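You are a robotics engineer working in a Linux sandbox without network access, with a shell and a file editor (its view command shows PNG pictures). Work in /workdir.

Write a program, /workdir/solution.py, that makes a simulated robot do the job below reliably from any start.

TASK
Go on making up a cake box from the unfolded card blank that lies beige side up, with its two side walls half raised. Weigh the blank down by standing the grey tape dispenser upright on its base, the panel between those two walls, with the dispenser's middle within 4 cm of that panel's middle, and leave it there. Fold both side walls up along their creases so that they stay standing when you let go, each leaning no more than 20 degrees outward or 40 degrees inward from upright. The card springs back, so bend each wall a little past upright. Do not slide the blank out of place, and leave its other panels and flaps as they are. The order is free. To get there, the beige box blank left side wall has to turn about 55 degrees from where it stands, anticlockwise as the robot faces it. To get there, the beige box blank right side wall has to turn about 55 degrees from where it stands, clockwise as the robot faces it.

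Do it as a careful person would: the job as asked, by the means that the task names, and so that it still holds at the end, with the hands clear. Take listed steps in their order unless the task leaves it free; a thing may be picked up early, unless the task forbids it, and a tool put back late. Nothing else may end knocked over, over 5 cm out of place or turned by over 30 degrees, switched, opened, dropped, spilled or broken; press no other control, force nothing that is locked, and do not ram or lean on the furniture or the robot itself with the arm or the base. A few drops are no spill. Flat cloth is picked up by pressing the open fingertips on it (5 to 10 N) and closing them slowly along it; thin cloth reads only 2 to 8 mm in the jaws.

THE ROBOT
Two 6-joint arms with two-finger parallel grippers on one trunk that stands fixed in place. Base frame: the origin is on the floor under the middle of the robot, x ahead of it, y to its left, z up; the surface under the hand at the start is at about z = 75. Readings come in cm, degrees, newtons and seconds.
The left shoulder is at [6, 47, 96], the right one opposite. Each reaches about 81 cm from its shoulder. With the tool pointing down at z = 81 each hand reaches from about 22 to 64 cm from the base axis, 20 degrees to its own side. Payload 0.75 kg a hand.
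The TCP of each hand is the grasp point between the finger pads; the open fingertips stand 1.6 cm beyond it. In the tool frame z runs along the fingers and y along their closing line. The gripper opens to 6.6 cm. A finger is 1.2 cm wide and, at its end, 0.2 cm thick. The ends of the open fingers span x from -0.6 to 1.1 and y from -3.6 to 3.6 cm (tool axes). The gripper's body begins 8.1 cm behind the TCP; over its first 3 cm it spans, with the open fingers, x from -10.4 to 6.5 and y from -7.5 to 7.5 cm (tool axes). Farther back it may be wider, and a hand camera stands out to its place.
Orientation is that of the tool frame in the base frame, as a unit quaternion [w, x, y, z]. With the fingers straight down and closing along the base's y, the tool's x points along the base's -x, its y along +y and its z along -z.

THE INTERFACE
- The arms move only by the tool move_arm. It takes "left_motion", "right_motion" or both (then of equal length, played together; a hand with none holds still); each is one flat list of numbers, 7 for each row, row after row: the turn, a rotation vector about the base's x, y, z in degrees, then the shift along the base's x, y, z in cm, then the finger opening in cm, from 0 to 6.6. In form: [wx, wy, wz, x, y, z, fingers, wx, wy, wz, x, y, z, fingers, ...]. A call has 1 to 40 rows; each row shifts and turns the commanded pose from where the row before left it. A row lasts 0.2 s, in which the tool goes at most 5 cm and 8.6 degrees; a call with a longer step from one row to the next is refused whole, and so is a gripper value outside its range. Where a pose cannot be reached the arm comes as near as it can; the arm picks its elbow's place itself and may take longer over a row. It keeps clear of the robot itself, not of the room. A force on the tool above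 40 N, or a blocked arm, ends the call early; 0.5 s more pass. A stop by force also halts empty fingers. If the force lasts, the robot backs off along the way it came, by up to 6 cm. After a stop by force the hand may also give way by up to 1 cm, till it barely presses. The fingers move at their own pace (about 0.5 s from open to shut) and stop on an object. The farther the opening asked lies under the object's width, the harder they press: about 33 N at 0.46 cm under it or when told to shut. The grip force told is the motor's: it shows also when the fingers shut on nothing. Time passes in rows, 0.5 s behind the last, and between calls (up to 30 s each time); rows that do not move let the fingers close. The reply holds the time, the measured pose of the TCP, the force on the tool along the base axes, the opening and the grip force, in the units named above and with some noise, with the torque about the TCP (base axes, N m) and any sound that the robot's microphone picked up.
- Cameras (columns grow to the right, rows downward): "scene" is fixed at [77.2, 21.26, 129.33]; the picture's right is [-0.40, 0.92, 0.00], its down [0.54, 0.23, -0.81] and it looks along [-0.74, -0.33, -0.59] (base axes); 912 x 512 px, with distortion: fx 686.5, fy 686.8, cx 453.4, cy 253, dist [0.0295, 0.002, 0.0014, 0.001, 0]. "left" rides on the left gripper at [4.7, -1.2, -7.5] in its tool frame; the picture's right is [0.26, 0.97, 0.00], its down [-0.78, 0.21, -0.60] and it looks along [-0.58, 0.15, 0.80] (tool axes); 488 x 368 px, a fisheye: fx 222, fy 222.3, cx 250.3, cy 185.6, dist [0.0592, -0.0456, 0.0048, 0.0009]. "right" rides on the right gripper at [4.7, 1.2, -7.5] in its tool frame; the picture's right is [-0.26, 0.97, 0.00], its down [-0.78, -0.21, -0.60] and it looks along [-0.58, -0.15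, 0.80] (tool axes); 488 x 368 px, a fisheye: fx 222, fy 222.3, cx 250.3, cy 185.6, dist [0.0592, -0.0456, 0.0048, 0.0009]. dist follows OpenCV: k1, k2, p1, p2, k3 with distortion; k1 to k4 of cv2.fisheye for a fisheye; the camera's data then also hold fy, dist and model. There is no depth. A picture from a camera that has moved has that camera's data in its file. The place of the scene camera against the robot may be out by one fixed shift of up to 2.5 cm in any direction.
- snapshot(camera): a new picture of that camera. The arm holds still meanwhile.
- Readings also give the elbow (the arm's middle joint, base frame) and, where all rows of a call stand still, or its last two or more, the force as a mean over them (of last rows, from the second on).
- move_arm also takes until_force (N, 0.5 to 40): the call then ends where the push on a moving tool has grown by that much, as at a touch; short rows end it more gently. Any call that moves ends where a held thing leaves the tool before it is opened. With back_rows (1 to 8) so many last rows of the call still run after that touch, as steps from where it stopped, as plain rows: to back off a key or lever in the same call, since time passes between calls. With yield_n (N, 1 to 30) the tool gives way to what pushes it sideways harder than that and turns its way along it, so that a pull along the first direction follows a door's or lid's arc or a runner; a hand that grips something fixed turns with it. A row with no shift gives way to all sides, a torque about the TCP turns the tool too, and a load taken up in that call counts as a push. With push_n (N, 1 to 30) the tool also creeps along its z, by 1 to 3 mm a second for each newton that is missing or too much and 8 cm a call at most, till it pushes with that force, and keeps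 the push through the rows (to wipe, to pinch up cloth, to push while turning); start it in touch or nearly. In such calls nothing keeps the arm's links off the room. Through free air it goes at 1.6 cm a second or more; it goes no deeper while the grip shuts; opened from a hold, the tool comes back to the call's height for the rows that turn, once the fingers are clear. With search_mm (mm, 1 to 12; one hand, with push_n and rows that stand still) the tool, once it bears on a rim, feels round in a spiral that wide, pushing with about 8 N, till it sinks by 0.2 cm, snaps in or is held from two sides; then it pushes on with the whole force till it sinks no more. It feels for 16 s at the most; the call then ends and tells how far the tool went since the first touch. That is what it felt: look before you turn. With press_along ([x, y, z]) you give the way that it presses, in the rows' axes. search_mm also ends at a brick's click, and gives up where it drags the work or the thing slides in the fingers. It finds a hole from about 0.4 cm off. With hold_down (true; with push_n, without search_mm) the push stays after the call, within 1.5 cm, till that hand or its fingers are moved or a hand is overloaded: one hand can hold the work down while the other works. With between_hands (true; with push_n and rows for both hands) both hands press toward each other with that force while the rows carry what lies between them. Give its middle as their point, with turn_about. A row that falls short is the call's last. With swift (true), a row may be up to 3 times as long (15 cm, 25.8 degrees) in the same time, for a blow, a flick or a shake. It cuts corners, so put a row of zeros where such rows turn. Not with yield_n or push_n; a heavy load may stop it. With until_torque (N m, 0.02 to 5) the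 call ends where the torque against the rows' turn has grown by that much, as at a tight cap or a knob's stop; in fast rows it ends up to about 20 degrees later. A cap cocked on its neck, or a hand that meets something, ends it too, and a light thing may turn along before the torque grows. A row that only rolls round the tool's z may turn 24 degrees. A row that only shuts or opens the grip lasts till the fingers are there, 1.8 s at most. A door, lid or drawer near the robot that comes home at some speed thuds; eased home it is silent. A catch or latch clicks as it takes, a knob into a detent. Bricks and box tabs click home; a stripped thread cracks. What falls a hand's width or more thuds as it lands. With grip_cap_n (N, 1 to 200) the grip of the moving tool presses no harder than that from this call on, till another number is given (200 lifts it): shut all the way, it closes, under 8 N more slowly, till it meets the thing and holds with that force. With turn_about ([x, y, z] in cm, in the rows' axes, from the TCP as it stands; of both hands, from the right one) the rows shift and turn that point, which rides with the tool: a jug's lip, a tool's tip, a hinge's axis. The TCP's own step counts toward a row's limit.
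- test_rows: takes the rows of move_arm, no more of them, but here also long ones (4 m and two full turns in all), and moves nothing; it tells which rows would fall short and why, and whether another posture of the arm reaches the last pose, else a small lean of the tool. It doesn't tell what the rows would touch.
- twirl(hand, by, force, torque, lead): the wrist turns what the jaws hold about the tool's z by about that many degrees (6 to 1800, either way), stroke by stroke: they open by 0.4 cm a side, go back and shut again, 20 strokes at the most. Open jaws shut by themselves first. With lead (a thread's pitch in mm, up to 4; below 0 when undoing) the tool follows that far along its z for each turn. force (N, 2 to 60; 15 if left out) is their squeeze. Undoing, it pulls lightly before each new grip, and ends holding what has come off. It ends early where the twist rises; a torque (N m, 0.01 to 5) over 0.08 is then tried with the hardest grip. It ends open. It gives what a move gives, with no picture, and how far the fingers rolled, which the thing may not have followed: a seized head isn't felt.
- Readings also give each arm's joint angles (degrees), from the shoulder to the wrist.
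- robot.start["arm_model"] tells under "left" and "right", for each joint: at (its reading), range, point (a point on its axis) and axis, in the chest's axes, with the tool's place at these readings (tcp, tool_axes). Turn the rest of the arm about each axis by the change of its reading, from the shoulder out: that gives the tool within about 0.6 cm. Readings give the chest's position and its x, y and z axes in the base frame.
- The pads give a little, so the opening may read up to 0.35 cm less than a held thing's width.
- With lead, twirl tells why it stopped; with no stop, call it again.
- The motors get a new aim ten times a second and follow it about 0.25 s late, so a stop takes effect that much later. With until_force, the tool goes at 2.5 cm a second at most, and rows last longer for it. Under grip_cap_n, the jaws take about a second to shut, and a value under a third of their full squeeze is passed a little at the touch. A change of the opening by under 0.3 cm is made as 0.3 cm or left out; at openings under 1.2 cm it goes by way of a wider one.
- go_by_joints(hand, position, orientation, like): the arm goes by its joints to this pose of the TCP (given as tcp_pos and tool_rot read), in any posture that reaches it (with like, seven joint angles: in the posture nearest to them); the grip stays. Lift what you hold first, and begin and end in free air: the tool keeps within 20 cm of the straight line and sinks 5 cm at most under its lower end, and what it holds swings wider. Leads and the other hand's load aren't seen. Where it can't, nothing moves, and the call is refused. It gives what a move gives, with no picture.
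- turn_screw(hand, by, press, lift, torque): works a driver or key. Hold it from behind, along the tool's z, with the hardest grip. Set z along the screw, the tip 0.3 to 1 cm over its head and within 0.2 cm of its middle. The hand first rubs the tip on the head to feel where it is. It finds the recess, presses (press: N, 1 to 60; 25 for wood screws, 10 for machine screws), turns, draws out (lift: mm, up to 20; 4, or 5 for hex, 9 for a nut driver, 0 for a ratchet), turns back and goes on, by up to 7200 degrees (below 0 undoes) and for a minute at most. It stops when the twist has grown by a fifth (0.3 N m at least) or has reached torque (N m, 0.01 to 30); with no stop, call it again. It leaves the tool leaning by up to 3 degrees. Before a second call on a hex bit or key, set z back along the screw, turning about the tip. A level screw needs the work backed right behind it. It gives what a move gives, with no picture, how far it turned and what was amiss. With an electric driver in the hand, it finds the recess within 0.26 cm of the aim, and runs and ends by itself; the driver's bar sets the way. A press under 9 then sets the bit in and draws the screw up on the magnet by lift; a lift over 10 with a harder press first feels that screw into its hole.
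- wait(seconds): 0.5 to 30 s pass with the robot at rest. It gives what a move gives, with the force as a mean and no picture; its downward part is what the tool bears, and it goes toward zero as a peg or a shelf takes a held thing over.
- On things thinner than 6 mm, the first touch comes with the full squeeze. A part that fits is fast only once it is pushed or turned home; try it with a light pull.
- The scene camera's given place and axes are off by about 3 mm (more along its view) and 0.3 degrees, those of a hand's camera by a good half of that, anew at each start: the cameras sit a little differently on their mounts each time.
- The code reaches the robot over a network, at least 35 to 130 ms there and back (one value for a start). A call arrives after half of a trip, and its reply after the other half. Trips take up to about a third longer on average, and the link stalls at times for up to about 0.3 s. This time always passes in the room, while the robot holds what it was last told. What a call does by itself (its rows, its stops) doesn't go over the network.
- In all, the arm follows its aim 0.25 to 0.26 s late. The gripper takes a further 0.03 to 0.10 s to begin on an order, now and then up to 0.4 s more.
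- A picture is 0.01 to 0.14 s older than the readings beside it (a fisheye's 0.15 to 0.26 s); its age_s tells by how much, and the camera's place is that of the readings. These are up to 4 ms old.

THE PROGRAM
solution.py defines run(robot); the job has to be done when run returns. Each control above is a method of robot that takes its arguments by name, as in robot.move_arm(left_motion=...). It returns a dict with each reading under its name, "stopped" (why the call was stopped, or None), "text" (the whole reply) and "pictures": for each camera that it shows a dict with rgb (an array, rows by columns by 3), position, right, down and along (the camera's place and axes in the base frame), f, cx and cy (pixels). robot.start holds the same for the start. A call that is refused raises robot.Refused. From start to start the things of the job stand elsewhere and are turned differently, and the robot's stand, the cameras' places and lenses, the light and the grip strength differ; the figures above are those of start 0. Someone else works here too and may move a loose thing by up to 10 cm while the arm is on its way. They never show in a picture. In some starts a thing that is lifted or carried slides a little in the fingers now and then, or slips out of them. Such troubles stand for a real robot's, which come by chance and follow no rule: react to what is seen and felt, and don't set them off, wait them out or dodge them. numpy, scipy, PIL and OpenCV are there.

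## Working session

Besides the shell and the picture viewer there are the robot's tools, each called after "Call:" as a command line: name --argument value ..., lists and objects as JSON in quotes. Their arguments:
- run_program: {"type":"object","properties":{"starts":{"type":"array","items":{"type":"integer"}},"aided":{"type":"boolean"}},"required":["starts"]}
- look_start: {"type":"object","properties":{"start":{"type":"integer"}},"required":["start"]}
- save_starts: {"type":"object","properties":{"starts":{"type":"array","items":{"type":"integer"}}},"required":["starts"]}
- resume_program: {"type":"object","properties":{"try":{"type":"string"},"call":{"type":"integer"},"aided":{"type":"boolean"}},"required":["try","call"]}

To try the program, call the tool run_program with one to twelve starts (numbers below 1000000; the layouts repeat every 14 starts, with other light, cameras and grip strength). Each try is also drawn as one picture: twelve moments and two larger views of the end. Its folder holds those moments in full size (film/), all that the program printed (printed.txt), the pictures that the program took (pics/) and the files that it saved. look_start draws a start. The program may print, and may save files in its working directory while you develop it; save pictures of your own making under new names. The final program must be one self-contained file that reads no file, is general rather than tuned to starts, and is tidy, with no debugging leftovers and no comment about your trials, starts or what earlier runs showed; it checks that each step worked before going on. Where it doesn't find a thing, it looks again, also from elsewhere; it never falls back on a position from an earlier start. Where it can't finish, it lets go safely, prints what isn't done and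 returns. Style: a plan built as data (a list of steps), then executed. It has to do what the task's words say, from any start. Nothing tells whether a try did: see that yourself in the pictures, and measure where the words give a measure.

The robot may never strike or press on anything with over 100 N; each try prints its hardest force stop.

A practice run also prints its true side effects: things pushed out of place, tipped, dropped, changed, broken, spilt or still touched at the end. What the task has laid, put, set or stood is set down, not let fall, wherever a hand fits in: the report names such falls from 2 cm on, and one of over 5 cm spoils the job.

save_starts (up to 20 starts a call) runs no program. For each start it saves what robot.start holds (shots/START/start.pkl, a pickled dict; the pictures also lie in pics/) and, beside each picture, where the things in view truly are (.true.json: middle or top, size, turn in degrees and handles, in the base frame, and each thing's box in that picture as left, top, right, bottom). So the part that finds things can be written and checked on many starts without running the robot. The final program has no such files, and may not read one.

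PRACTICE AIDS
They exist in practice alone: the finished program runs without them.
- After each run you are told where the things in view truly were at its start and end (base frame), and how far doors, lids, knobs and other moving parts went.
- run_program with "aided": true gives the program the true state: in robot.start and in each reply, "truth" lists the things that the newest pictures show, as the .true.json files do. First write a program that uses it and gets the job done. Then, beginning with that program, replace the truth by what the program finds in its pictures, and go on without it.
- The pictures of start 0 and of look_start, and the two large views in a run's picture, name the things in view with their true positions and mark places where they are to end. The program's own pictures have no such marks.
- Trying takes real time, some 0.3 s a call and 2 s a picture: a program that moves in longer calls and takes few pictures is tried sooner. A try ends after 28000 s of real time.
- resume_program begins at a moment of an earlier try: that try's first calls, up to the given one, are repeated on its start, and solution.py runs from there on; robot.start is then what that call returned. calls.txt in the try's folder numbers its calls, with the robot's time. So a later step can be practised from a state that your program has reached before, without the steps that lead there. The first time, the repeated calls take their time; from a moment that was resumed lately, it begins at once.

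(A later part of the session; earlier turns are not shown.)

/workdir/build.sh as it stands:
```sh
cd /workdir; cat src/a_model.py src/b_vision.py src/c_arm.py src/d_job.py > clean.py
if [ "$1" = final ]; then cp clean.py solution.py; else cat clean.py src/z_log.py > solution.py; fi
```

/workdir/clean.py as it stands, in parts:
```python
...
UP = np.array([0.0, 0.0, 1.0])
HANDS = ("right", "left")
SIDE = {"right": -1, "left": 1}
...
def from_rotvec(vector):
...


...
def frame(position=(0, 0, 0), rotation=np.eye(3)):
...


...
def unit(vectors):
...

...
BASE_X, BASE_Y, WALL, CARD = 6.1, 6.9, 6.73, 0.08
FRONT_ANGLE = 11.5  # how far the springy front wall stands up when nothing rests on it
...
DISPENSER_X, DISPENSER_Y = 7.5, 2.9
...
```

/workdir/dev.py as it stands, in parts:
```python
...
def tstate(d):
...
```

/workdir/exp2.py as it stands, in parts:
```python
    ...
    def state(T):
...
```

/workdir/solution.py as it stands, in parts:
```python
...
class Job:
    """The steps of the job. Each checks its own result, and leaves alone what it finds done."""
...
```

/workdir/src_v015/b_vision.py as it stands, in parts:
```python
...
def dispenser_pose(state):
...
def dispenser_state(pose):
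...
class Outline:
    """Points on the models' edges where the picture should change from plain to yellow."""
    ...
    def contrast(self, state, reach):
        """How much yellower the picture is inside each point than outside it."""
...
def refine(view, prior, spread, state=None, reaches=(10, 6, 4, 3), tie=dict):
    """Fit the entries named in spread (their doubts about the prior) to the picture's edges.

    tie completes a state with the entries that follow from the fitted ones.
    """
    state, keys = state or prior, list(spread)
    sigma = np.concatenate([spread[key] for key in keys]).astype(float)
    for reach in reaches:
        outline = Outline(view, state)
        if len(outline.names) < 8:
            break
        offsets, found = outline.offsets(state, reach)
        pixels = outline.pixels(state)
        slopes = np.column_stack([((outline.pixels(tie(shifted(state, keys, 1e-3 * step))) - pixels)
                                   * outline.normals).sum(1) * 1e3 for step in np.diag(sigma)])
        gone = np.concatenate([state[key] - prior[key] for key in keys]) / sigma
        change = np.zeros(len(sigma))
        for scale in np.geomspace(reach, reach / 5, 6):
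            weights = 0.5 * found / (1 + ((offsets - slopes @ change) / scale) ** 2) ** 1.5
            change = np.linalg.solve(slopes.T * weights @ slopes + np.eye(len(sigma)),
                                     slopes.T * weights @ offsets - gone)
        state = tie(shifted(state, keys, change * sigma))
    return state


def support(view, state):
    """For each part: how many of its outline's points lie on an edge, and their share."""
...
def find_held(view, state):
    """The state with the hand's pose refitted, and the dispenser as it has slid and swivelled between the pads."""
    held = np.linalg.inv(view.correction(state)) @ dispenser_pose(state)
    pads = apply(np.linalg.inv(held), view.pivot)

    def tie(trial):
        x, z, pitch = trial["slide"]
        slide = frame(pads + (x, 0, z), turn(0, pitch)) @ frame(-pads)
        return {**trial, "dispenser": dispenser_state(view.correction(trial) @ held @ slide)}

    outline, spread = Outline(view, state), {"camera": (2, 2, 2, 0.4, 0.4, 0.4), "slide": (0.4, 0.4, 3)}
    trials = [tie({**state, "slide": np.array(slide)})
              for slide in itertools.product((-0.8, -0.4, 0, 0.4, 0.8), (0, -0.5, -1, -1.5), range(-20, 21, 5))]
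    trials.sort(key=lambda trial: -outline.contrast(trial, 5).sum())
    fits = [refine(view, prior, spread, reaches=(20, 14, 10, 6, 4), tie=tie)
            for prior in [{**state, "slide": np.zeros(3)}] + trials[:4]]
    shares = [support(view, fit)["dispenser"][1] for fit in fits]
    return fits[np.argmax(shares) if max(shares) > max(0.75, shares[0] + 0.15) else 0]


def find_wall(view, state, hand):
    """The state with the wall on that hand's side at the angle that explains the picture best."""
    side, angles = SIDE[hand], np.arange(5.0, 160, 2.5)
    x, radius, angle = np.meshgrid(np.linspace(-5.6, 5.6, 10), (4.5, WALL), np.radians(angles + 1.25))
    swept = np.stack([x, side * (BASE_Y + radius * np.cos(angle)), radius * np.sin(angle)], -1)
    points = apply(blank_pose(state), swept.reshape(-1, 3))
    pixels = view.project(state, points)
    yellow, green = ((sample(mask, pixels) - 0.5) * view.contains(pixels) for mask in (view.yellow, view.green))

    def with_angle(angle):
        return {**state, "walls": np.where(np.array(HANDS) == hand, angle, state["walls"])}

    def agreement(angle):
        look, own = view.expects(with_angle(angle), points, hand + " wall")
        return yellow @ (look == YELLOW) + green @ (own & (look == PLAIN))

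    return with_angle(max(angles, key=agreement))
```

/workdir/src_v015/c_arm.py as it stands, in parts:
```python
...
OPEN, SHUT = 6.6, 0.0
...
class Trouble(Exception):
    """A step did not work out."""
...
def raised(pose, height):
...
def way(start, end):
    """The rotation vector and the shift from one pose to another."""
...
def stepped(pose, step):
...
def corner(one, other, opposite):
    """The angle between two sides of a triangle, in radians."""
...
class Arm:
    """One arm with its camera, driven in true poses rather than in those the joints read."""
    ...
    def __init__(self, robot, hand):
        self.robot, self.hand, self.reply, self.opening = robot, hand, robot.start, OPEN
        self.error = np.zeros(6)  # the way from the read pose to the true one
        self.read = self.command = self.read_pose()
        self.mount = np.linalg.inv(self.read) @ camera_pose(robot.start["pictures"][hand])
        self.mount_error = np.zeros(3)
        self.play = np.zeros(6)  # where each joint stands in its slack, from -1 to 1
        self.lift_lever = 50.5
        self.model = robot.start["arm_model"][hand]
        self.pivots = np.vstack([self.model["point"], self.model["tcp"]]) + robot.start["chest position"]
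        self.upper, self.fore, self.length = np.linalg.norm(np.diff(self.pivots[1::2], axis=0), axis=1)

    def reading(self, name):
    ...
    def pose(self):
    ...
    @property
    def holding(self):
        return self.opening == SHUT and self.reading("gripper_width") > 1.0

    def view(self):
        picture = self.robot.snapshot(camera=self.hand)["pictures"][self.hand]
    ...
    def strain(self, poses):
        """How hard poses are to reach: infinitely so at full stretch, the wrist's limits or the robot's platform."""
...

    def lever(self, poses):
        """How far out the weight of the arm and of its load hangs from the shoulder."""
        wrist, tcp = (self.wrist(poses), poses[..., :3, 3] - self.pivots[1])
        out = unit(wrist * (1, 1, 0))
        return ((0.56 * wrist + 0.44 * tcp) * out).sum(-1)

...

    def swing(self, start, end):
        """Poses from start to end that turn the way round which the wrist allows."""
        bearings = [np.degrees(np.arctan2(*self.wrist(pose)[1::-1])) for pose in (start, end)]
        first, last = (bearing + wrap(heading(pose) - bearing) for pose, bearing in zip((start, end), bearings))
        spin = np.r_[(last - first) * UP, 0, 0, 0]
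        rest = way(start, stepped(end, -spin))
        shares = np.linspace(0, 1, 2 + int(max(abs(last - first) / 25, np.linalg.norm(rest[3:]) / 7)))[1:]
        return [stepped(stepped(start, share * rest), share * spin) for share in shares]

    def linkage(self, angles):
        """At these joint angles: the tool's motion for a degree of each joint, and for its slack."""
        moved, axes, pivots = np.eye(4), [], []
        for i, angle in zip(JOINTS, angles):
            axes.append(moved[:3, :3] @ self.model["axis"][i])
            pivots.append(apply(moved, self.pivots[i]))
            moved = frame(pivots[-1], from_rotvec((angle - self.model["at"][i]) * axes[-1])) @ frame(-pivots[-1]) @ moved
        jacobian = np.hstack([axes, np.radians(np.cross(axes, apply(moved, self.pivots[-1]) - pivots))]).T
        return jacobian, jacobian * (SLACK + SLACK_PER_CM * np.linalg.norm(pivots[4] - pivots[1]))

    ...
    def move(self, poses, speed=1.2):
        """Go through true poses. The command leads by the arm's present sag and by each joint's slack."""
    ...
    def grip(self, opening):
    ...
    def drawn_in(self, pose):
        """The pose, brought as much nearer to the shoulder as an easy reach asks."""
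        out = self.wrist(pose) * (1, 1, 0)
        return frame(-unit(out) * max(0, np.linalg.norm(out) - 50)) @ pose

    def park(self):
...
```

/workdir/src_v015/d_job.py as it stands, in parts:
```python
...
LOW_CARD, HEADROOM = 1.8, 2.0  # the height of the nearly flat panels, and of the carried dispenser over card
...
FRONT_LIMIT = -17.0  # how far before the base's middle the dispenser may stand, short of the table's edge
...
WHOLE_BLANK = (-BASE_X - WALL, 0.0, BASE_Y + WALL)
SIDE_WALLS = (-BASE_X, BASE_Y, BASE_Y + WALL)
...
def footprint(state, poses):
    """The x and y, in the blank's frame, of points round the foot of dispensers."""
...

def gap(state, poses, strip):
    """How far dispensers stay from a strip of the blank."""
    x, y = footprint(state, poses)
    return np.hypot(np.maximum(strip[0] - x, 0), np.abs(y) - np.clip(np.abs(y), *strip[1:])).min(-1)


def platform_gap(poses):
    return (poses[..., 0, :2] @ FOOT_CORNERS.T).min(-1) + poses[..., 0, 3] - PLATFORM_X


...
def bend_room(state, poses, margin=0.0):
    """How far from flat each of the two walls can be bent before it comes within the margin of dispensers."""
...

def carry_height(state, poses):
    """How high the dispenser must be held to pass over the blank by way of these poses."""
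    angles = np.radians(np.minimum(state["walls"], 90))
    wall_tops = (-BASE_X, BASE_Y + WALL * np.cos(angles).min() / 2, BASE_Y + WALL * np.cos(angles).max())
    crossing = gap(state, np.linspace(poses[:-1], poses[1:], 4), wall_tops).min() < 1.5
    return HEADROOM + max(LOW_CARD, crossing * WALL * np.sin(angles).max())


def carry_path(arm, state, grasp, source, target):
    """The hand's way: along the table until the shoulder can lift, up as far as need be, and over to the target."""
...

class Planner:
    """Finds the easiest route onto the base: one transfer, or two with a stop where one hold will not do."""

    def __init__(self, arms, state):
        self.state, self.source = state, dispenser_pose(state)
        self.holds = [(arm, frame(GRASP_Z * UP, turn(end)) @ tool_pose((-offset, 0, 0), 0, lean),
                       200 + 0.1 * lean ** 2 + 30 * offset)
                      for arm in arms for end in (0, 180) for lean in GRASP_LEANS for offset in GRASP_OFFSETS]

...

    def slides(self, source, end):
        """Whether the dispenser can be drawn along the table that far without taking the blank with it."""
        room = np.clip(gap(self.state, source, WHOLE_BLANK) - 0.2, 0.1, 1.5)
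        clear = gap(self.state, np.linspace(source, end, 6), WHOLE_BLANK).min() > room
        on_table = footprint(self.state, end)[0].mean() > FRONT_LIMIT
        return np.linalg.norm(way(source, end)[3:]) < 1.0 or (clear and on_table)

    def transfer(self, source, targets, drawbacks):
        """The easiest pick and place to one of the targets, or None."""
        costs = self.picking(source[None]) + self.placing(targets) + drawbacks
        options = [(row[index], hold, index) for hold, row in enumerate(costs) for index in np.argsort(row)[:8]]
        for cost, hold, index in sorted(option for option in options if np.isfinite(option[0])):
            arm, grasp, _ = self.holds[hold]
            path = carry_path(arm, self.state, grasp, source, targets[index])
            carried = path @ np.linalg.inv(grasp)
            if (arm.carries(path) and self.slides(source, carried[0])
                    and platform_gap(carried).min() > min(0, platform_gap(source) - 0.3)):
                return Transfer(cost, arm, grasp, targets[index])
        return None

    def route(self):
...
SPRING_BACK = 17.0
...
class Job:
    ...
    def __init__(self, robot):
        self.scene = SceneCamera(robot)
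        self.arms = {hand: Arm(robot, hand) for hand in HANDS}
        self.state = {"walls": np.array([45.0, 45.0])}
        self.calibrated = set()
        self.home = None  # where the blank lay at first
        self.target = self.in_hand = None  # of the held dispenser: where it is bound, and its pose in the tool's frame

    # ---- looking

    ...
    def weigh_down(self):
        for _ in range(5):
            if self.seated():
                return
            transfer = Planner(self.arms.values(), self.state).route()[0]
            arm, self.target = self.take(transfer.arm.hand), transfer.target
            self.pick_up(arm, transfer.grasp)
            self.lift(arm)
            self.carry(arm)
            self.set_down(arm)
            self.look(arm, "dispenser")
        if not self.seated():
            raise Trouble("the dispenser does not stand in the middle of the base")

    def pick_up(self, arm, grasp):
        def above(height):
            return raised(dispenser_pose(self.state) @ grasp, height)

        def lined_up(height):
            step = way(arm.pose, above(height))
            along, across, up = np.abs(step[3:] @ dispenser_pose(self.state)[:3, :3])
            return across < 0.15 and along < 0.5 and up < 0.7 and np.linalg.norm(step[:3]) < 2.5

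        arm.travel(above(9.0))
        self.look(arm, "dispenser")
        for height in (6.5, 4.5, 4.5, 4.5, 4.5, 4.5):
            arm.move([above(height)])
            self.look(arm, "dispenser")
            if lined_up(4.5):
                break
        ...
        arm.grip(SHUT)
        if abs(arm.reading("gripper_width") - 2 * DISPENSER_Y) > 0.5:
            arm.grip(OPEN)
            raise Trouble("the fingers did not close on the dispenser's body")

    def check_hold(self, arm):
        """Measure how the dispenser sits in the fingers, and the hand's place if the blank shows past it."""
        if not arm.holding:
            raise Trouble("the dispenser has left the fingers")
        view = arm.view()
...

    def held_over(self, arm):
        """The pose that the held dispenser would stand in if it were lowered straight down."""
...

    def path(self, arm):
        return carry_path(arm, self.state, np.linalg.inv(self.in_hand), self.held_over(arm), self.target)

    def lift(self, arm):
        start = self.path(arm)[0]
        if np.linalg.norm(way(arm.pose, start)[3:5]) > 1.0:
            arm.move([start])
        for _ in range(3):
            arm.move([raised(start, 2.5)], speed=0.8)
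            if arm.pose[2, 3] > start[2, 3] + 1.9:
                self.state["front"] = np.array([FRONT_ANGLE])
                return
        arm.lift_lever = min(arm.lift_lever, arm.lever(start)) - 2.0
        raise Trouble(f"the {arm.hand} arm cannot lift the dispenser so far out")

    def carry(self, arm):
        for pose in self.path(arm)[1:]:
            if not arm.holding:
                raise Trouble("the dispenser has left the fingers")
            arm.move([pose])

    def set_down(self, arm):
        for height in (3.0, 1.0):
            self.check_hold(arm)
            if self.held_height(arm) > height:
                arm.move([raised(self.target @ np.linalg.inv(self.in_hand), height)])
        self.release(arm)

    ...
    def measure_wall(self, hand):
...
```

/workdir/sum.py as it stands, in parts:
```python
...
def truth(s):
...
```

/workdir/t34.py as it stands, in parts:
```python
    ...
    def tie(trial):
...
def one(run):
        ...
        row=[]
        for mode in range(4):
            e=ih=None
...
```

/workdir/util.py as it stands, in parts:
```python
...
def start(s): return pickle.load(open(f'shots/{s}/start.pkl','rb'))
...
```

```bash
cd /workdir && python3 - <<'E'
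p='src/b_vision.py'; s=open(p).read()
a=s.index('    outline, spread = Outline(view, state), {"camera": (2, 2, 2'); b=s.index('def find_wall')
s=s[:a]+'''    outline = Outline(view, state)
    trials = [tie({**state, "slide": np.array(slide)})
              for slide in itertools.product((-0.8, -0.4, 0, 0.4, 0.8), (0, -0.5, -1, -1.5), range(-20, 21, 5))]
    trials.sort(key=lambda trial: -outline.contrast(trial, 5).sum())
    fits = [refine(view, prior, {"slide": (0.4, 0.4, 3)}, reaches=(20, 14, 10, 6, 4), tie=tie)
            for prior in [{**state, "slide": np.zeros(3)}] + trials[:4]]
    shares = [support(view, fit)["dispenser"][1] for fit in fits]
    fit = fits[np.argmax(shares) if max(shares) > max(0.75, shares[0] + 0.15) else 0]
    return refine(view, fit, {"camera": (1.5, 1.5, 1, 0.5, 0.5, 0.4)}, reaches=(40, 28, 18, 10, 5), tie=tie)


'''+s[b:]
open(p,'w').write(s)
p='src/c_arm.py'; s=open(p).read()
s=s.replace('''    def holding(self):
        return self.opening == SHUT and self.reading("gripper_width") > 1.0
''','''    def holding(self):
        """Whether the fingers are shut on the dispenser's body."""
        return self.opening == SHUT and abs(self.reading("gripper_width") - 2 * DISPENSER_Y) < 0.5
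''')
open(p,'w').write(s)
p='src/d_job.py'; s=open(p).read()
s=s.replace('''        if abs(arm.reading("gripper_width") - 2 * DISPENSER_Y) > 0.5:
            arm.grip(OPEN)
''','''        if not arm.holding:
''')
open(p,'w').write(s)
E
sed -i 's/for mode in range(4)/for mode in range(1)/' t34.py; python3 t34.py | awk '{printf "%s; ",$0}'; echo
cat > t35.py <<'E'
from t7 import *
def g(s):
    st=tstate(truth(s)); rb=types.SimpleNamespace(start=start(s)); A=[Arm(rb,h) for h in HANDS]
    p=Planner(A,st).route(); src=dispenser_pose(st); out=[]
    for x in p:
        path=carry_path(x.arm,st,x.grasp,src,x.target)[1:]@np.linalg.inv(x.grasp); src=x.target
        P=[stepped(a,way(a,b)*t) for a,b in zip(path,path[1:]) for t in (.33,.67,1)]
        for q in P:
            d=dispenser_state(q); d[[2,4,5]]=75,0,0; s2={**st,'dispenser':d}
            if gap(s2,dispenser_pose(s2),WHOLE_BLANK)>3: continue
            rel=(d[:2]-st['blank'][:2]).round().astype(int).tolist()
            if np.linalg.norm(rel)<3.4 and bend_room(s2,dispenser_pose(s2)).min()>97: continue
            try: r=Planner(A,s2).route(); out.append(f'{rel[1]}:'+''.join(y.arm.hand[0] for y in r))
            except Trouble: out.append(f'{rel[1]}:NONE')
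    return s,' '.join(out)
if __name__=='__main__':
    for r in Pool().map(g,range(14)): print(*r)
E
time python3 t35.py
```

```text
012_start11 27 [-0.4 -0.3 -1.8]; 012_start3 35 [-0.3 -0.1  0.4]; 013_start14 31 [0.8 0.3 0. ]; 013_start15 30 [-0.2 -0.1 -0.2]; 013_start15 60 [-0.   0.1 -0.3]; 013_start16 26 [ 0.2  0.  -1.5]; 013_start19 27 [ 0.2 -0.1 -0.4]; 014_start44 26 [ 0.3 -0.1 -0.4]; 014_start45 27 [-0.5 -0.1  0.5]; 014_start50 26 [ 0.  -0.  -0.5]; 014_start53 44 [ 0.4 -0.1 -1.2]; 015_start43 30 [-0.2 -0.2 -0.5]; 015_start43 84 [-0.3  0.  -0.4]; 015_start46 27 [ 0.4 -0.1 -0.4]; 015_start48 32 [ 0.2 -0.3  0.4]; 015_start48 61 [0.1 0.1 0. ]; 015_start49 27 [-0.3  0.4  1.2]; 015_start51 51 [-0.1 -0.  -0. ]; 015_start51 90 [ 0.1 -0.1  0.3]; 015_start51 119 [-0.1  0.  -0.1]; 015_start52 27 [-0.4 -0.2  0.6]; 015_start54 27 [ 0.1  0.2 -0.8]; 015_start55 27 [ 0.3 -0.1 -0.8]; [ 0.02 -0.03 -0.25]; [0.31 0.18 0.73]; 
Still running in the background as job /tmp/bash_jobs.1000/6f4d606b0dc4 (pid 3980).
```

```bash
cd /workdir && tail -n 14 /tmp/bash_jobs.1000/6f4d606b0dc4/stdout; cat /tmp/bash_jobs.1000/6f4d606b0dc4/stderr
```

```text
0 -22:r -20:r -19:r -18:r -17:r -16:r -15:l -13:l -12:l -11:l -10:l -9:l -8:l -6:l -5:l -4:l -3:l -2:l
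1 -18:l -17:l -16:l -15:l -15:l -14:l -13:l -13:l -12:l -11:l -10:l -10:l -9:l -8:l -7:l -7:l -6:l -5:l -4:l -4:l -3:l -2:l
2 -20:r -18:r -16:r -14:r -12:r -9:NONE -7:NONE -5:NONE -3:l
3 -24:r -22:r -20:r -19:r -17:r -15:r -14:r -12:r -10:NONE -9:NONE -7:NONE -5:NONE -4:l -2:l
4 -23:r -21:r -19:r -18:r -16:r -14:r -13:r -11:r -10:r -8:NONE -6:NONE -5:NONE -3:NONE -2:NONE
5 -19:r -17:r -14:r -12:r -10:r -7:NONE -5:NONE -3:NONE
6 -24:rl -24:rl -23:rl -22:rl -22:rl -21:l -21:l -20:l -20:l -19:l -17:l -15:l -14:l -12:l -11:l -9:l -8:l -6:l -5:l -3:l
7 -24:r -21:r -19:r -17:r -15:r -13:r -11:r -9:r -7:r -5:NONE -2:NONE
8 -24:r -22:r -20:r -18:r -15:r -13:r -11:r -9:NONE -7:NONE -5:NONE -3:NONE
9 -23:rl -22:rl -21:l -19:l -18:l -16:l -15:l -13:l -12:l -10:l -9:l -7:l -6:l -4:l
10 -23:r -21:r -19:r -17:r -14:r -12:r -10:r -8:r -6:NONE -4:NONE
11 -23:r -20:r -18:NONE -15:NONE -13:NONE -10:NONE -8:l -6:l -3:l
12 -23:r -21:r -19:r -17:r -15:r -13:r -11:r -9:r -7:NONE -5:NONE -2:NONE
13 -24:r -22:r -19:r -17:r -15:NONE -12:NONE -10:NONE -7:NONE -5:NONE -3:NONE

real	11m48.445s
user	20m57.048s
sys	0m0.707s
```

```bash
cd /workdir && python3 - <<'E'
def sub(s,a,b):
    assert s.count(a)==1,a
    return s.replace(a,b)
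def cut(s,a,b,new):
    i=s.index(a); j=s.index(b,i); return s[:i]+new+s[j:]
p='src/c_arm.py'; s=open(p).read()
s=cut(s,'    def lever(','    def swing(','''    def outward(self, poses):
        return unit(self.wrist(poses) * (1, 1, 0))

    def lever(self, poses):
        """How far out the weight of the arm and of its load hangs from the shoulder."""
        middle = 0.56 * self.wrist(poses) + 0.44 * (poses[..., :3, 3] - self.pivots[1])
        return (middle * self.outward(poses)).sum(-1)

    def elevation(self, poses):
        """How steeply the upper arm stands."""
        wrist = self.wrist(poses)
        span = np.linalg.norm(wrist, axis=-1)
        return np.degrees(np.arcsin(wrist[..., 2] / span) + corner(self.upper, span, self.fore))

    def carries(self, path):
        """Whether the arm can take the dispenser along a path: far out, its shoulder can hold it but not raise it."""
        rising = np.diff(self.elevation(path)) > 0.3
        return np.isfinite(self.strain(path)).all() and (self.lever(path[:-1])[rising] <= self.lift_lever).all()

    def elbow_lift(self, pose, height):
        """The pose raised by the elbow alone, which also takes it farther out."""
        poses = np.array([frame(height * UP + out * self.outward(pose)) @ pose for out in np.linspace(0, height, 30)])
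        return poses[np.abs(self.elevation(poses) - self.elevation(pose)).argmin()]

''')
s=sub(s,'''        out = self.wrist(pose) * (1, 1, 0)
        return frame(-unit(out) * max(0, np.linalg.norm(out) - 50)) @ pose
''','''        return frame(-self.outward(pose) * max(0, np.linalg.norm(self.wrist(pose)[:2]) - 50)) @ pose
''')
s=sub(s,'''            moved = frame(pivots[-1], from_rotvec((angle - self.model["at"][i]) * axes[-1])) @ frame(-pivots[-1]) @ moved
''','''            rotation = from_rotvec((angle - self.model["at"][i]) * axes[-1])
            moved = frame(pivots[-1], rotation) @ frame(-pivots[-1]) @ moved
''')
s=sub(s,'''        self.lift_lever = 50.5
''','''        self.lift_lever = 50.5  # the longest lever at which the shoulder can raise the dispenser
''')
open(p,'w').write(s)
p='src/b_vision.py'; s=open(p).read()
s=sub(s,'np.arange(5.0, 160, 2.5)','np.arange(0.0, 160, 2.5)')
open(p,'w').write(s)
p='src/d_job.py'; s=open(p).read()
s=cut(s,'def gap(','def platform_gap','''def gap(state, poses, strip, hands=HANDS):
    """How far dispensers stay from a strip of the blank on those hands' sides."""
    x, y = footprint(state, poses)
    y = np.max([SIDE[hand] * y for hand in hands], axis=0)
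    return np.hypot(np.maximum(strip[0] - x, 0), y - np.clip(y, *strip[1:])).min(-1)


''')
s=cut(s,'def carry_height','class Planner','''def slides(state, source, shift):
    """Whether the dispenser can be drawn along the table that far without taking the blank with it."""
    end = frame(shift) @ source
    room = np.clip(gap(state, source, WHOLE_BLANK) - 0.2, 0.1, 1.5)
    clear = gap(state, np.linspace(source, end, 6), WHOLE_BLANK).min() > room
    return np.linalg.norm(shift) < 1.0 or (clear and footprint(state, end)[0].mean() > FRONT_LIMIT)


def carry_height(state, poses):
    """How high the dispenser must be held to pass over the blank by way of these poses."""
    poses, heights = np.linspace(poses[:-1], poses[1:], 4), [LOW_CARD]
    for hand, angle in zip(HANDS, np.radians(np.minimum(state["walls"], 90))):
        upper_half = (-BASE_X, BASE_Y + WALL * np.cos(angle) / 2, BASE_Y + WALL * np.cos(angle))
        if gap(state, poses, upper_half, [hand]).min() < 1.5:
            heights.append(WALL * np.sin(angle))
    return HEADROOM + max(heights)


def carry_path(arm, state, grasp, source, target):
    """The hand's way from where it takes off: up as far as need be, and over to the target.

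    Too far out for the shoulder to lift, the dispenser is first drawn in along the table, or else the elbow lifts it.
    """
    start = source @ grasp
    shift = -arm.outward(start) * max(0, arm.lever(start) - arm.lift_lever + 0.01)
    by_shoulder = slides(state, source, shift)
    start = frame(shift * by_shoulder) @ start
    height = carry_height(state, np.array([start] + arm.swing(start, target @ grasp)) @ np.linalg.inv(grasp))
    top = raised(start, height) if by_shoulder else arm.elbow_lift(start, height)
    return np.array([start, top] + arm.swing(top, raised(target @ grasp, height)))


''')
s=cut(s,'    def slides(self','    def transfer(','')
s=sub(s,'''            carried = path @ np.linalg.inv(grasp)
            if (arm.carries(path) and self.slides(source, carried[0])
                    and platform_gap(carried).min() > min(0, platform_gap(source) - 0.3)):
''','''            clear = platform_gap(path @ np.linalg.inv(grasp)).min() > min(0, platform_gap(source) - 0.3)
            if clear and arm.carries(path):
''')
s=sub(s,'''        self.target = self.in_hand = None  # of the held dispenser: where it is bound, and its pose in the tool's frame
''','''        self.target = self.in_hand = None  # of the held dispenser: where it is bound, and its pose in the tool's frame
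        self.waypoints = []  # what is left of the carrying hand's way there
''')
s=sub(s,'''                return
            transfer = Planner''','''                return
            for hand in HANDS:  # a dispenser that has slipped may have pressed a wall down
                if gap(self.state, dispenser_pose(self.state), SIDE_WALLS, [hand]) < 0.5:
                    self.measure_wall(hand)
            transfer = Planner''')
s=cut(s,'    def path(self','    def set_down(','''    def lift(self, arm):
        grasp = np.linalg.inv(self.in_hand)
        start, *self.waypoints = carry_path(arm, self.state, grasp, self.held_over(arm), self.target)
        if np.linalg.norm(way(arm.pose, start)[3:5]) > 1.0:
            arm.move([start])
        climb = way(start, self.waypoints[0])
        arm.move([raised(start, 1.5)], speed=0.8)  # the arm sags about as far as it takes up the weight
        for _ in range(3):
            arm.move([stepped(start, climb * 2.5 / climb[5])], speed=0.8)
            if arm.pose[2, 3] > start[2, 3] + 1.9:
                self.state.update(front=np.array([FRONT_ANGLE]), walls=np.maximum(self.state["walls"], SPRING_BACK))
                return
        arm.lift_lever = min(arm.lift_lever, arm.lever(start)) - 2.0
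        raise Trouble(f"the {arm.hand} arm cannot lift the dispenser so far out")

    def carry(self, arm):
        while self.waypoints:
            if not arm.holding:
                raise Trouble("the dispenser has left the fingers")
            arm.move(self.waypoints[:1])
            del self.waypoints[0]

''')
open(p,'w').write(s)
s=open('t35.py').read()
s=s.replace("            if gap(s2,dispenser_pose(s2),WHOLE_BLANK)>3: continue\n","            if gap(s2,dispenser_pose(s2),WHOLE_BLANK)>0: continue\n            if gap(s2,dispenser_pose(s2),(-6.1,6.9,11.6))==0: s2['walls']=np.array([0,45.])\n").replace("range(14)","(2,3,4,5,7,8,10,11,12,13)").replace("for y in r))","for y in r)+'%.0f'%sum(y.cost for y in r))")
open('t35.py','w').write(s)
E
python3 t7.py; time python3 t35.py
```

```text
0 [33.4  9.1] r c438 L27 e180 [1.5, -0.4, -168.0, -10.0] sp 44.0 54.5 lev 41.7 h7 0.1s
1 [38.1 18.1] r c202 L0 e0 [-10.0, -18.0, 180.0, 0.0] sp 41.8 52.1 lev 41.8 h4 | l c250 L12 e180 [1.5, 0.0, 0.0, 0.0] sp 50.2 47.6 lev 50.9 h7 0.1s
2 [38.9  9.3] r c650 L20 e180 [1.5, -0.8, -168.0, -15.0] sp 34.9 55.6 lev 37.6 h7 0.1s
3 [38.1 12.2] r c713 L33 e180 [1.5, -0.4, -162.0, -15.0] sp 45.3 55.4 lev 44.6 h7 2.0s
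4 [46.8  5.1] r c574 L33 e180 [1.5, -0.4, -162.0, -10.0] sp 48.1 54.7 lev 47.0 h7 0.1s
5 [45.4  3.2] r c449 L33 e180 [1.5, -0.4, -168.0, -5.0] sp 30.0 54.1 lev 32.7 h7 0.1s
6 [43.9 16.6] r c205 L0 e0 [-13.0, -19.0, 150.0, 0.0] sp 45.6 51.1 lev 45.5 h4 | l c312 L27 e180 [1.5, 0.0, 180.0, 0.0] sp 48.0 42.9 lev 51.1 h7 0.9s
7 [40.4  3.7] r c370 L27 e180 [1.5, -0.4, -168.0, -5.0] sp 32.0 54.1 lev 33.6 h7 0.1s
8 [47.3  4.1] r c711 L20 e0 [1.5, -0.8, 6.0, 15.0] sp 36.3 56.2 lev 39.1 h7 0.1s
9 [41.7 16.5] r c242 L0 e0 [-13.0, -18.0, 165.0, 0.0] sp 51.0 50.9 lev 51.0 h4 | l c279 L20 e180 [1.5, 0.0, 180.0, 0.0] sp 49.4 43.0 lev 51.1 h7 0.4s
10 [40.5  1.4] r c312 L27 e0 [1.5, -0.0, 6.0, 5.0] sp 44.7 53.2 lev 41.7 h7 0.1s
11 [40.6 12.9] r c954 L33 e180 [1.5, -0.8, -162.0, -15.0] sp 45.2 56.8 lev 44.1 h7 9.7s
12 [41.5  6.5] r c515 L27 e0 [1.5, -0.4, 12.0, 10.0] sp 30.2 54.8 lev 33.3 h7 0.1s
13 [42.7  9.1] r c666 L33 e180 [1.5, -0.4, -162.0, -15.0] sp 46.1 54.8 lev 44.0 h7 0.8s
2 -18:r551 -16:r551 -14:r551 -12:r565 -9:r597 -7:r629 -5:r681 -3:l282
3 -20:r713 -19:r713 -17:r713 -15:r713 -14:r716 -12:r734 -10:r856 -9:r878 -7:r800 -5:r828 -4:l234 -2:l218
4 -21:r574 -19:r574 -18:r574 -16:r574 -14:r579 -13:r589 -11:r603 -10:r618 -8:r635 -6:r654 -5:r676 -3:r705 -2:NONE
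5 -17:r449 -14:r449 -12:r458 -10:r487 -7:r514 -5:r543 -3:rl2087
7 -21:r390 -19:r390 -17:r390 -15:r390 -13:r390 -11:r370 -9:r375 -7:r406 -5:r437 -2:r473
8 -20:r711 -18:r711 -15:r599 -13:r599 -11:r561 -9:r594 -7:r626 -5:r664 -3:NONE
10 -21:r312 -19:r312 -17:r312 -14:r312 -12:r320 -10:r339 -8:r366 -6:r400 -4:rr1491
11 -18:r1004 -15:r1033 -13:r1078 -10:r1212 -8:l353 -6:l282 -3:l246
12 -19:r565 -17:r565 -15:r515 -13:r515 -11:r496 -9:r527 -7:r558 -5:r591 -2:lr1163
13 -19:r682 -17:r704 -15:r727 -12:r772 -10:r888 -7:lr1198 -5:lr1165 -3:lr1128
real	2m11.772s
user	3m52.476s
sys	0m0.248s
```

```bash
cd /workdir && cat > drop_hook.py <<'E'

_carry=Job.carry; _dropped=[]
def _c(s,arm):
    if not _dropped:
        _dropped.append(1); thr=s.state['blank'][1]+(-12 if s.state['blank'][0]<45 else -7)
        while True:
            a,b=(arm.pose@s.in_hand)[1,3],(s.waypoints[0]@s.in_hand)[1,3]
            if b>thr:
                arm.move([stepped(arm.pose,way(arm.pose,s.waypoints[0])*(thr-a)/(b-a))]); arm.grip(OPEN); raise Trouble('practice drop')
            arm.move([s.waypoints.pop(0)])
    _carry(s,arm)
Job.carry=_c
E
sh build.sh; (python3 fake.py 13 slip stop | tail -8); cat drop_hook.py >> solution.py
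```

```text
  grip right
  EVENT stop 46
stand the dispenser on the base: the right arm was stopped: force
  released [  44.24    8.7    75.79 -161.97    0.33  -14.85]
  push right 45.0 113
  push left 45.0 113
Done: the dispenser stands on the base and both side walls are up.
13 87 calls [   1.54   -0.4     0.   -161.97    0.      0.  ] [96. 96.] [] 32
```

Call:
run_program --starts '[55,50]' --aided true

```text
start 55: the program ran to its end; ended at 203 s after 103 calls; force stops 0; side effects: none; picture: runs/016_start55/film.png
truly, at the start (base frame, cm): tape dispenser middle [38.2, -19.5, 78.6], turned 121.0 degrees; beige box blank middle [42.7, 9.1, 75.0], turned 90.0 degrees; beige box blank left side wall middle [42.7, -0.2, 77.4], turned to 44.9 degrees (shut 90.0, open 0.0); beige box blank right side wall middle [42.7, 18.4, 77.4], turned to 44.9 degrees (shut 90.0, open 0.0); beige box blank right front hook flap middle [32.9, 19.5, 76.4], turned to 10.5 degrees (shut 90.0, open 0.0); beige box blank front wall middle [33.3, 9.1, 75.7], turned to 11.5 degrees (shut 90.0, open 0.0); beige box blank left front hook flap middle [32.8, -1.3, 76.2], turned to 6.5 degrees (shut 90.0, open 0.0); beige box blank right back hook flap middle [52.7, 19.5, 75.6], turned to 8.6 degrees (shut 90.0, open 0.0); beige box blank back wall middle [52.2, 9.1, 75.0], turned to -0.0 degrees (shut 90.0, open 0.0); beige box blank left back hook flap middle [52.7, -1.3, 75.4], turned to 5.6 degrees (shut 90.0, open 0.0); top green box blank tuck flap middle [54.8, 36.3, 75.8], turned to -0.1 degrees (shut 90.0, open 0.0); green box blank tuck flap middle [54.8, 36.3, 75.7], turned to -0.1 degrees (shut 90.0, open 0.0); order card middle [50.0, -35.0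, 75.0], turned -88.0 degrees; green box blank tuck flap middle [54.5, 36.9, 75.4], turned to 0.0 degrees (shut 90.0, open 0.0); green box blank tuck flap middle [54.6, 37.1, 75.3], turned to 0.0 degrees (shut 90.0, open 0.0); beige box blank right dust flap middle [61.5, 13.7, 75.7], turned to 163.6 degrees (shut 90.0, open 0.0)
truly, at the end (base frame, cm): tape dispenser middle [44.7, 10.5, 78.7], turned -170.0 degrees; beige box blank middle [44.3, 11.2, 75.0], turned 86.0 degrees; beige box blank left side wall middle [43.7, 3.8, 78.4], turned to 83.0 degrees (shut 90.0, open 0.0); beige box blank right side wall middle [44.8, 17.8, 78.4], turned to 95.1 degrees (shut 90.0, open 0.0); order card middle [50.0, -35.0, 75.0], turned -88.0 degrees; ink pad middle [49.9, -50.5, 75.7], turned -90.0 degrees; beige box blank right front hook flap middle [35.0, 22.2, 75.7], turned to 10.7 degrees (shut 90.0, open 0.0); green box blank tuck flap middle [54.5, 36.9, 75.4], turned to 0.0 degrees (shut 90.0, open 0.0); green box blank tuck flap middle [54.6, 37.1, 75.3], turned to 0.0 degrees (shut 90.0, open 0.0); top green box blank tuck flap middle [54.8, 36.3, 75.8], turned to -0.1 degrees (shut 90.0, open 0.0); green box blank tuck flap middle [54.8, 36.3, 75.7], turned to -0.1 degrees (shut 90.0, open 0.0); ink pad lid middle [57.1, -50.5, 75.2], turned to 180.0 degrees (shut 0.0, open 180.0); marker pen middle [53.0, -62.0, 75.9], turned -2.0 degrees; top green box blank lid middle [61.8, 36.4, 75.8], turned to 0.0 degrees (shut 90.0, open 0.0); beige box blank front wall middle [34.9, 11.8, 75.0], turned to 0.1 degrees (shut 90.0, open 0.0); beige box blank right back hook flap middle [55.0, 20.8, 75.6], turned to 8.7 degrees (shut 90.0, open 0.0)
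truly, parts that move: beige box blank left side wall turns from 90 (shut) to 0 (open) degrees: 44.9 at the start, 8.2 to 99.9 on the way, 83 at the end; beige box blank right side wall turns from 90 (shut) to 0 (open) degrees: 44.9 at the start, 44.4 to 111.9 on the way, 95.1 at the end; beige box blank right front hook flap turns from 90 (shut) to 0 (open) degrees: 10.5 at the start, 10.4 to 10.7 on the way, 10.7 at the end; beige box blank front wall turns from 90 (shut) to 0 (open) degrees: 11.5 at the start, 0.1 to 11.5 on the way, 0.1 at the end; beige box blank left front hook flap turns from 90 (shut) to 0 (open) degrees: 6.5 at the start, 6.5 to 8.3 on the way, 6.7 at the end; beige box blank right back hook flap turns from 90 (shut) to 0 (open) degrees: 8.6 at the start, 8.4 to 8.7 on the way, 8.7 at the end; beige box blank back wall turns from 90 (shut) to 0 (open) degrees: -0 at the start, -0 to 0.1 on the way, 0 at the end; beige box blank left back hook flap turns from 90 (shut) to 0 (open) degrees: 5.6 at the start, 5.6 to 8.5 on the way, 5.7 at the end
stand the dispenser on the base: practice drop
Done: the dispenser stands on the base and both side walls are up.

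start 50: the program ran to its end; ended at 179 s after 91 calls; force stops 0; side effects: none; picture: runs/016_start50/film.png
truly, at the start (base frame, cm): tape dispenser middle [42.4, -21.9, 78.6], turned 51.0 degrees; beige box blank middle [47.3, 4.1, 75.0], turned 90.0 degrees; beige box blank left side wall middle [47.3, -5.2, 77.4], turned to 44.9 degrees (shut 90.0, open 0.0); beige box blank right side wall middle [47.3, 13.4, 77.4], turned to 44.9 degrees (shut 90.0, open 0.0); beige box blank left front hook flap middle [37.4, -6.3, 76.2], turned to 6.5 degrees (shut 90.0, open 0.0); beige box blank right front hook flap middle [37.5, 14.5, 76.4], turned to 10.5 degrees (shut 90.0, open 0.0); beige box blank front wall middle [37.9, 4.1, 75.7], turned to 11.5 degrees (shut 90.0, open 0.0); beige box blank right back hook flap middle [57.3, 14.5, 75.6], turned to 8.6 degrees (shut 90.0, open 0.0); beige box blank left back hook flap middle [57.3, -6.3, 75.4], turned to 5.6 degrees (shut 90.0, open 0.0); beige box blank back wall middle [56.7, 4.1, 75.0], turned to -0.0 degrees (shut 90.0, open 0.0); top green box blank tuck flap middle [59.8, 31.3, 75.8], turned to -0.1 degrees (shut 90.0, open 0.0); green box blank tuck flap middle [59.5, 31.9, 75.4], turned to 0.0 degrees (shut 90.0, open 0.0); green box blank tuck flap middle [60.1, 32.6, 75.6], turned to -0.0 degrees (shut 90.0, open 0.0); green box blank tuck flap middle [60.2, 34.6, 75.2], turned to 0.0 degrees (shut 90.0, open 0.0); top green box blank left dust flap middle [67.0, 22.5, 75.8], turned to 0.0 degrees (shut 90.0, open 0.0); green box blank left dust flap middle [67.0, 22.5, 75.7], turned to 0.0 degrees (shut 90.0, open 0.0)
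truly, at the end (base frame, cm): tape dispenser middle [49.1, 5.2, 78.7], turned 10.0 degrees; beige box blank middle [47.8, 5.8, 75.0], turned 89.0 degrees; beige box blank left side wall middle [47.6, -0.5, 78.4], turned to 100.9 degrees (shut 90.0, open 0.0); beige box blank right side wall middle [47.9, 12.3, 78.4], turned to 97.3 degrees (shut 90.0, open 0.0); beige box blank right front hook flap middle [38.0, 16.4, 76.1], turned to 10.7 degrees (shut 90.0, open 0.0); beige box blank front wall middle [38.4, 6.0, 75.4], turned to 5.8 degrees (shut 90.0, open 0.0); beige box blank right back hook flap middle [58.0, 16.0, 75.6], turned to 8.7 degrees (shut 90.0, open 0.0); beige box blank left front hook flap middle [37.6, -4.4, 75.8], turned to 6.7 degrees (shut 90.0, open 0.0); beige box blank back wall middle [57.2, 5.6, 75.0], turned to 0.0 degrees (shut 90.0, open 0.0); beige box blank left back hook flap middle [57.6, -4.8, 75.4], turned to 5.7 degrees (shut 90.0, open 0.0); beige box blank right dust flap middle [66.6, 10.1, 75.7], turned to 163.3 degrees (shut 90.0, open 0.0); top green box blank tuck flap middle [59.8, 31.3, 75.8], turned to -0.1 degrees (shut 90.0, open 0.0); green box blank tuck flap middle [59.8, 31.3, 75.7], turned to -0.1 degrees (shut 90.0, open 0.0); green box blank tuck flap middle [59.5, 31.9, 75.4], turned to 0.0 degrees (shut 90.0, open 0.0); beige box blank lid middle [66.5, 5.4, 75.0], turned to 0.0 degrees (shut 90.0, open 0.0); green box blank tuck flap middle [59.6, 32.1, 75.3], turned to 0.0 degrees (shut 90.0, open 0.0)
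truly, parts that move: beige box blank left side wall turns from 90 (shut) to 0 (open) degrees: 44.9 at the start, 0 to 117.3 on the way, 100.9 at the end; beige box blank right side wall turns from 90 (shut) to 0 (open) degrees: 44.9 at the start, 44.6 to 113.8 on the way, 97.3 at the end; beige box blank left front hook flap turns from 90 (shut) to 0 (open) degrees: 6.5 at the start, 0 to 6.7 on the way, 6.7 at the end; beige box blank right front hook flap turns from 90 (shut) to 0 (open) degrees: 10.5 at the start, 10.5 to 10.8 on the way, 10.7 at the end; beige box blank front wall turns from 90 (shut) to 0 (open) degrees: 11.5 at the start, 0.3 to 11.5 on the way, 5.8 at the end; beige box blank right back hook flap turns from 90 (shut) to 0 (open) degrees: 8.6 at the start, 8.5 to 8.7 on the way, 8.7 at the end; beige box blank left back hook flap turns from 90 (shut) to 0 (open) degrees: 5.6 at the start, 0.1 to 5.7 on the way, 5.7 at the end; beige box blank back wall turns from 90 (shut) to 0 (open) degrees: -0 at the start, -0 to -0 on the way, 0 at the end
stand the dispenser on the base: practice drop
Done: the dispenser stands on the base and both side walls are up.
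```

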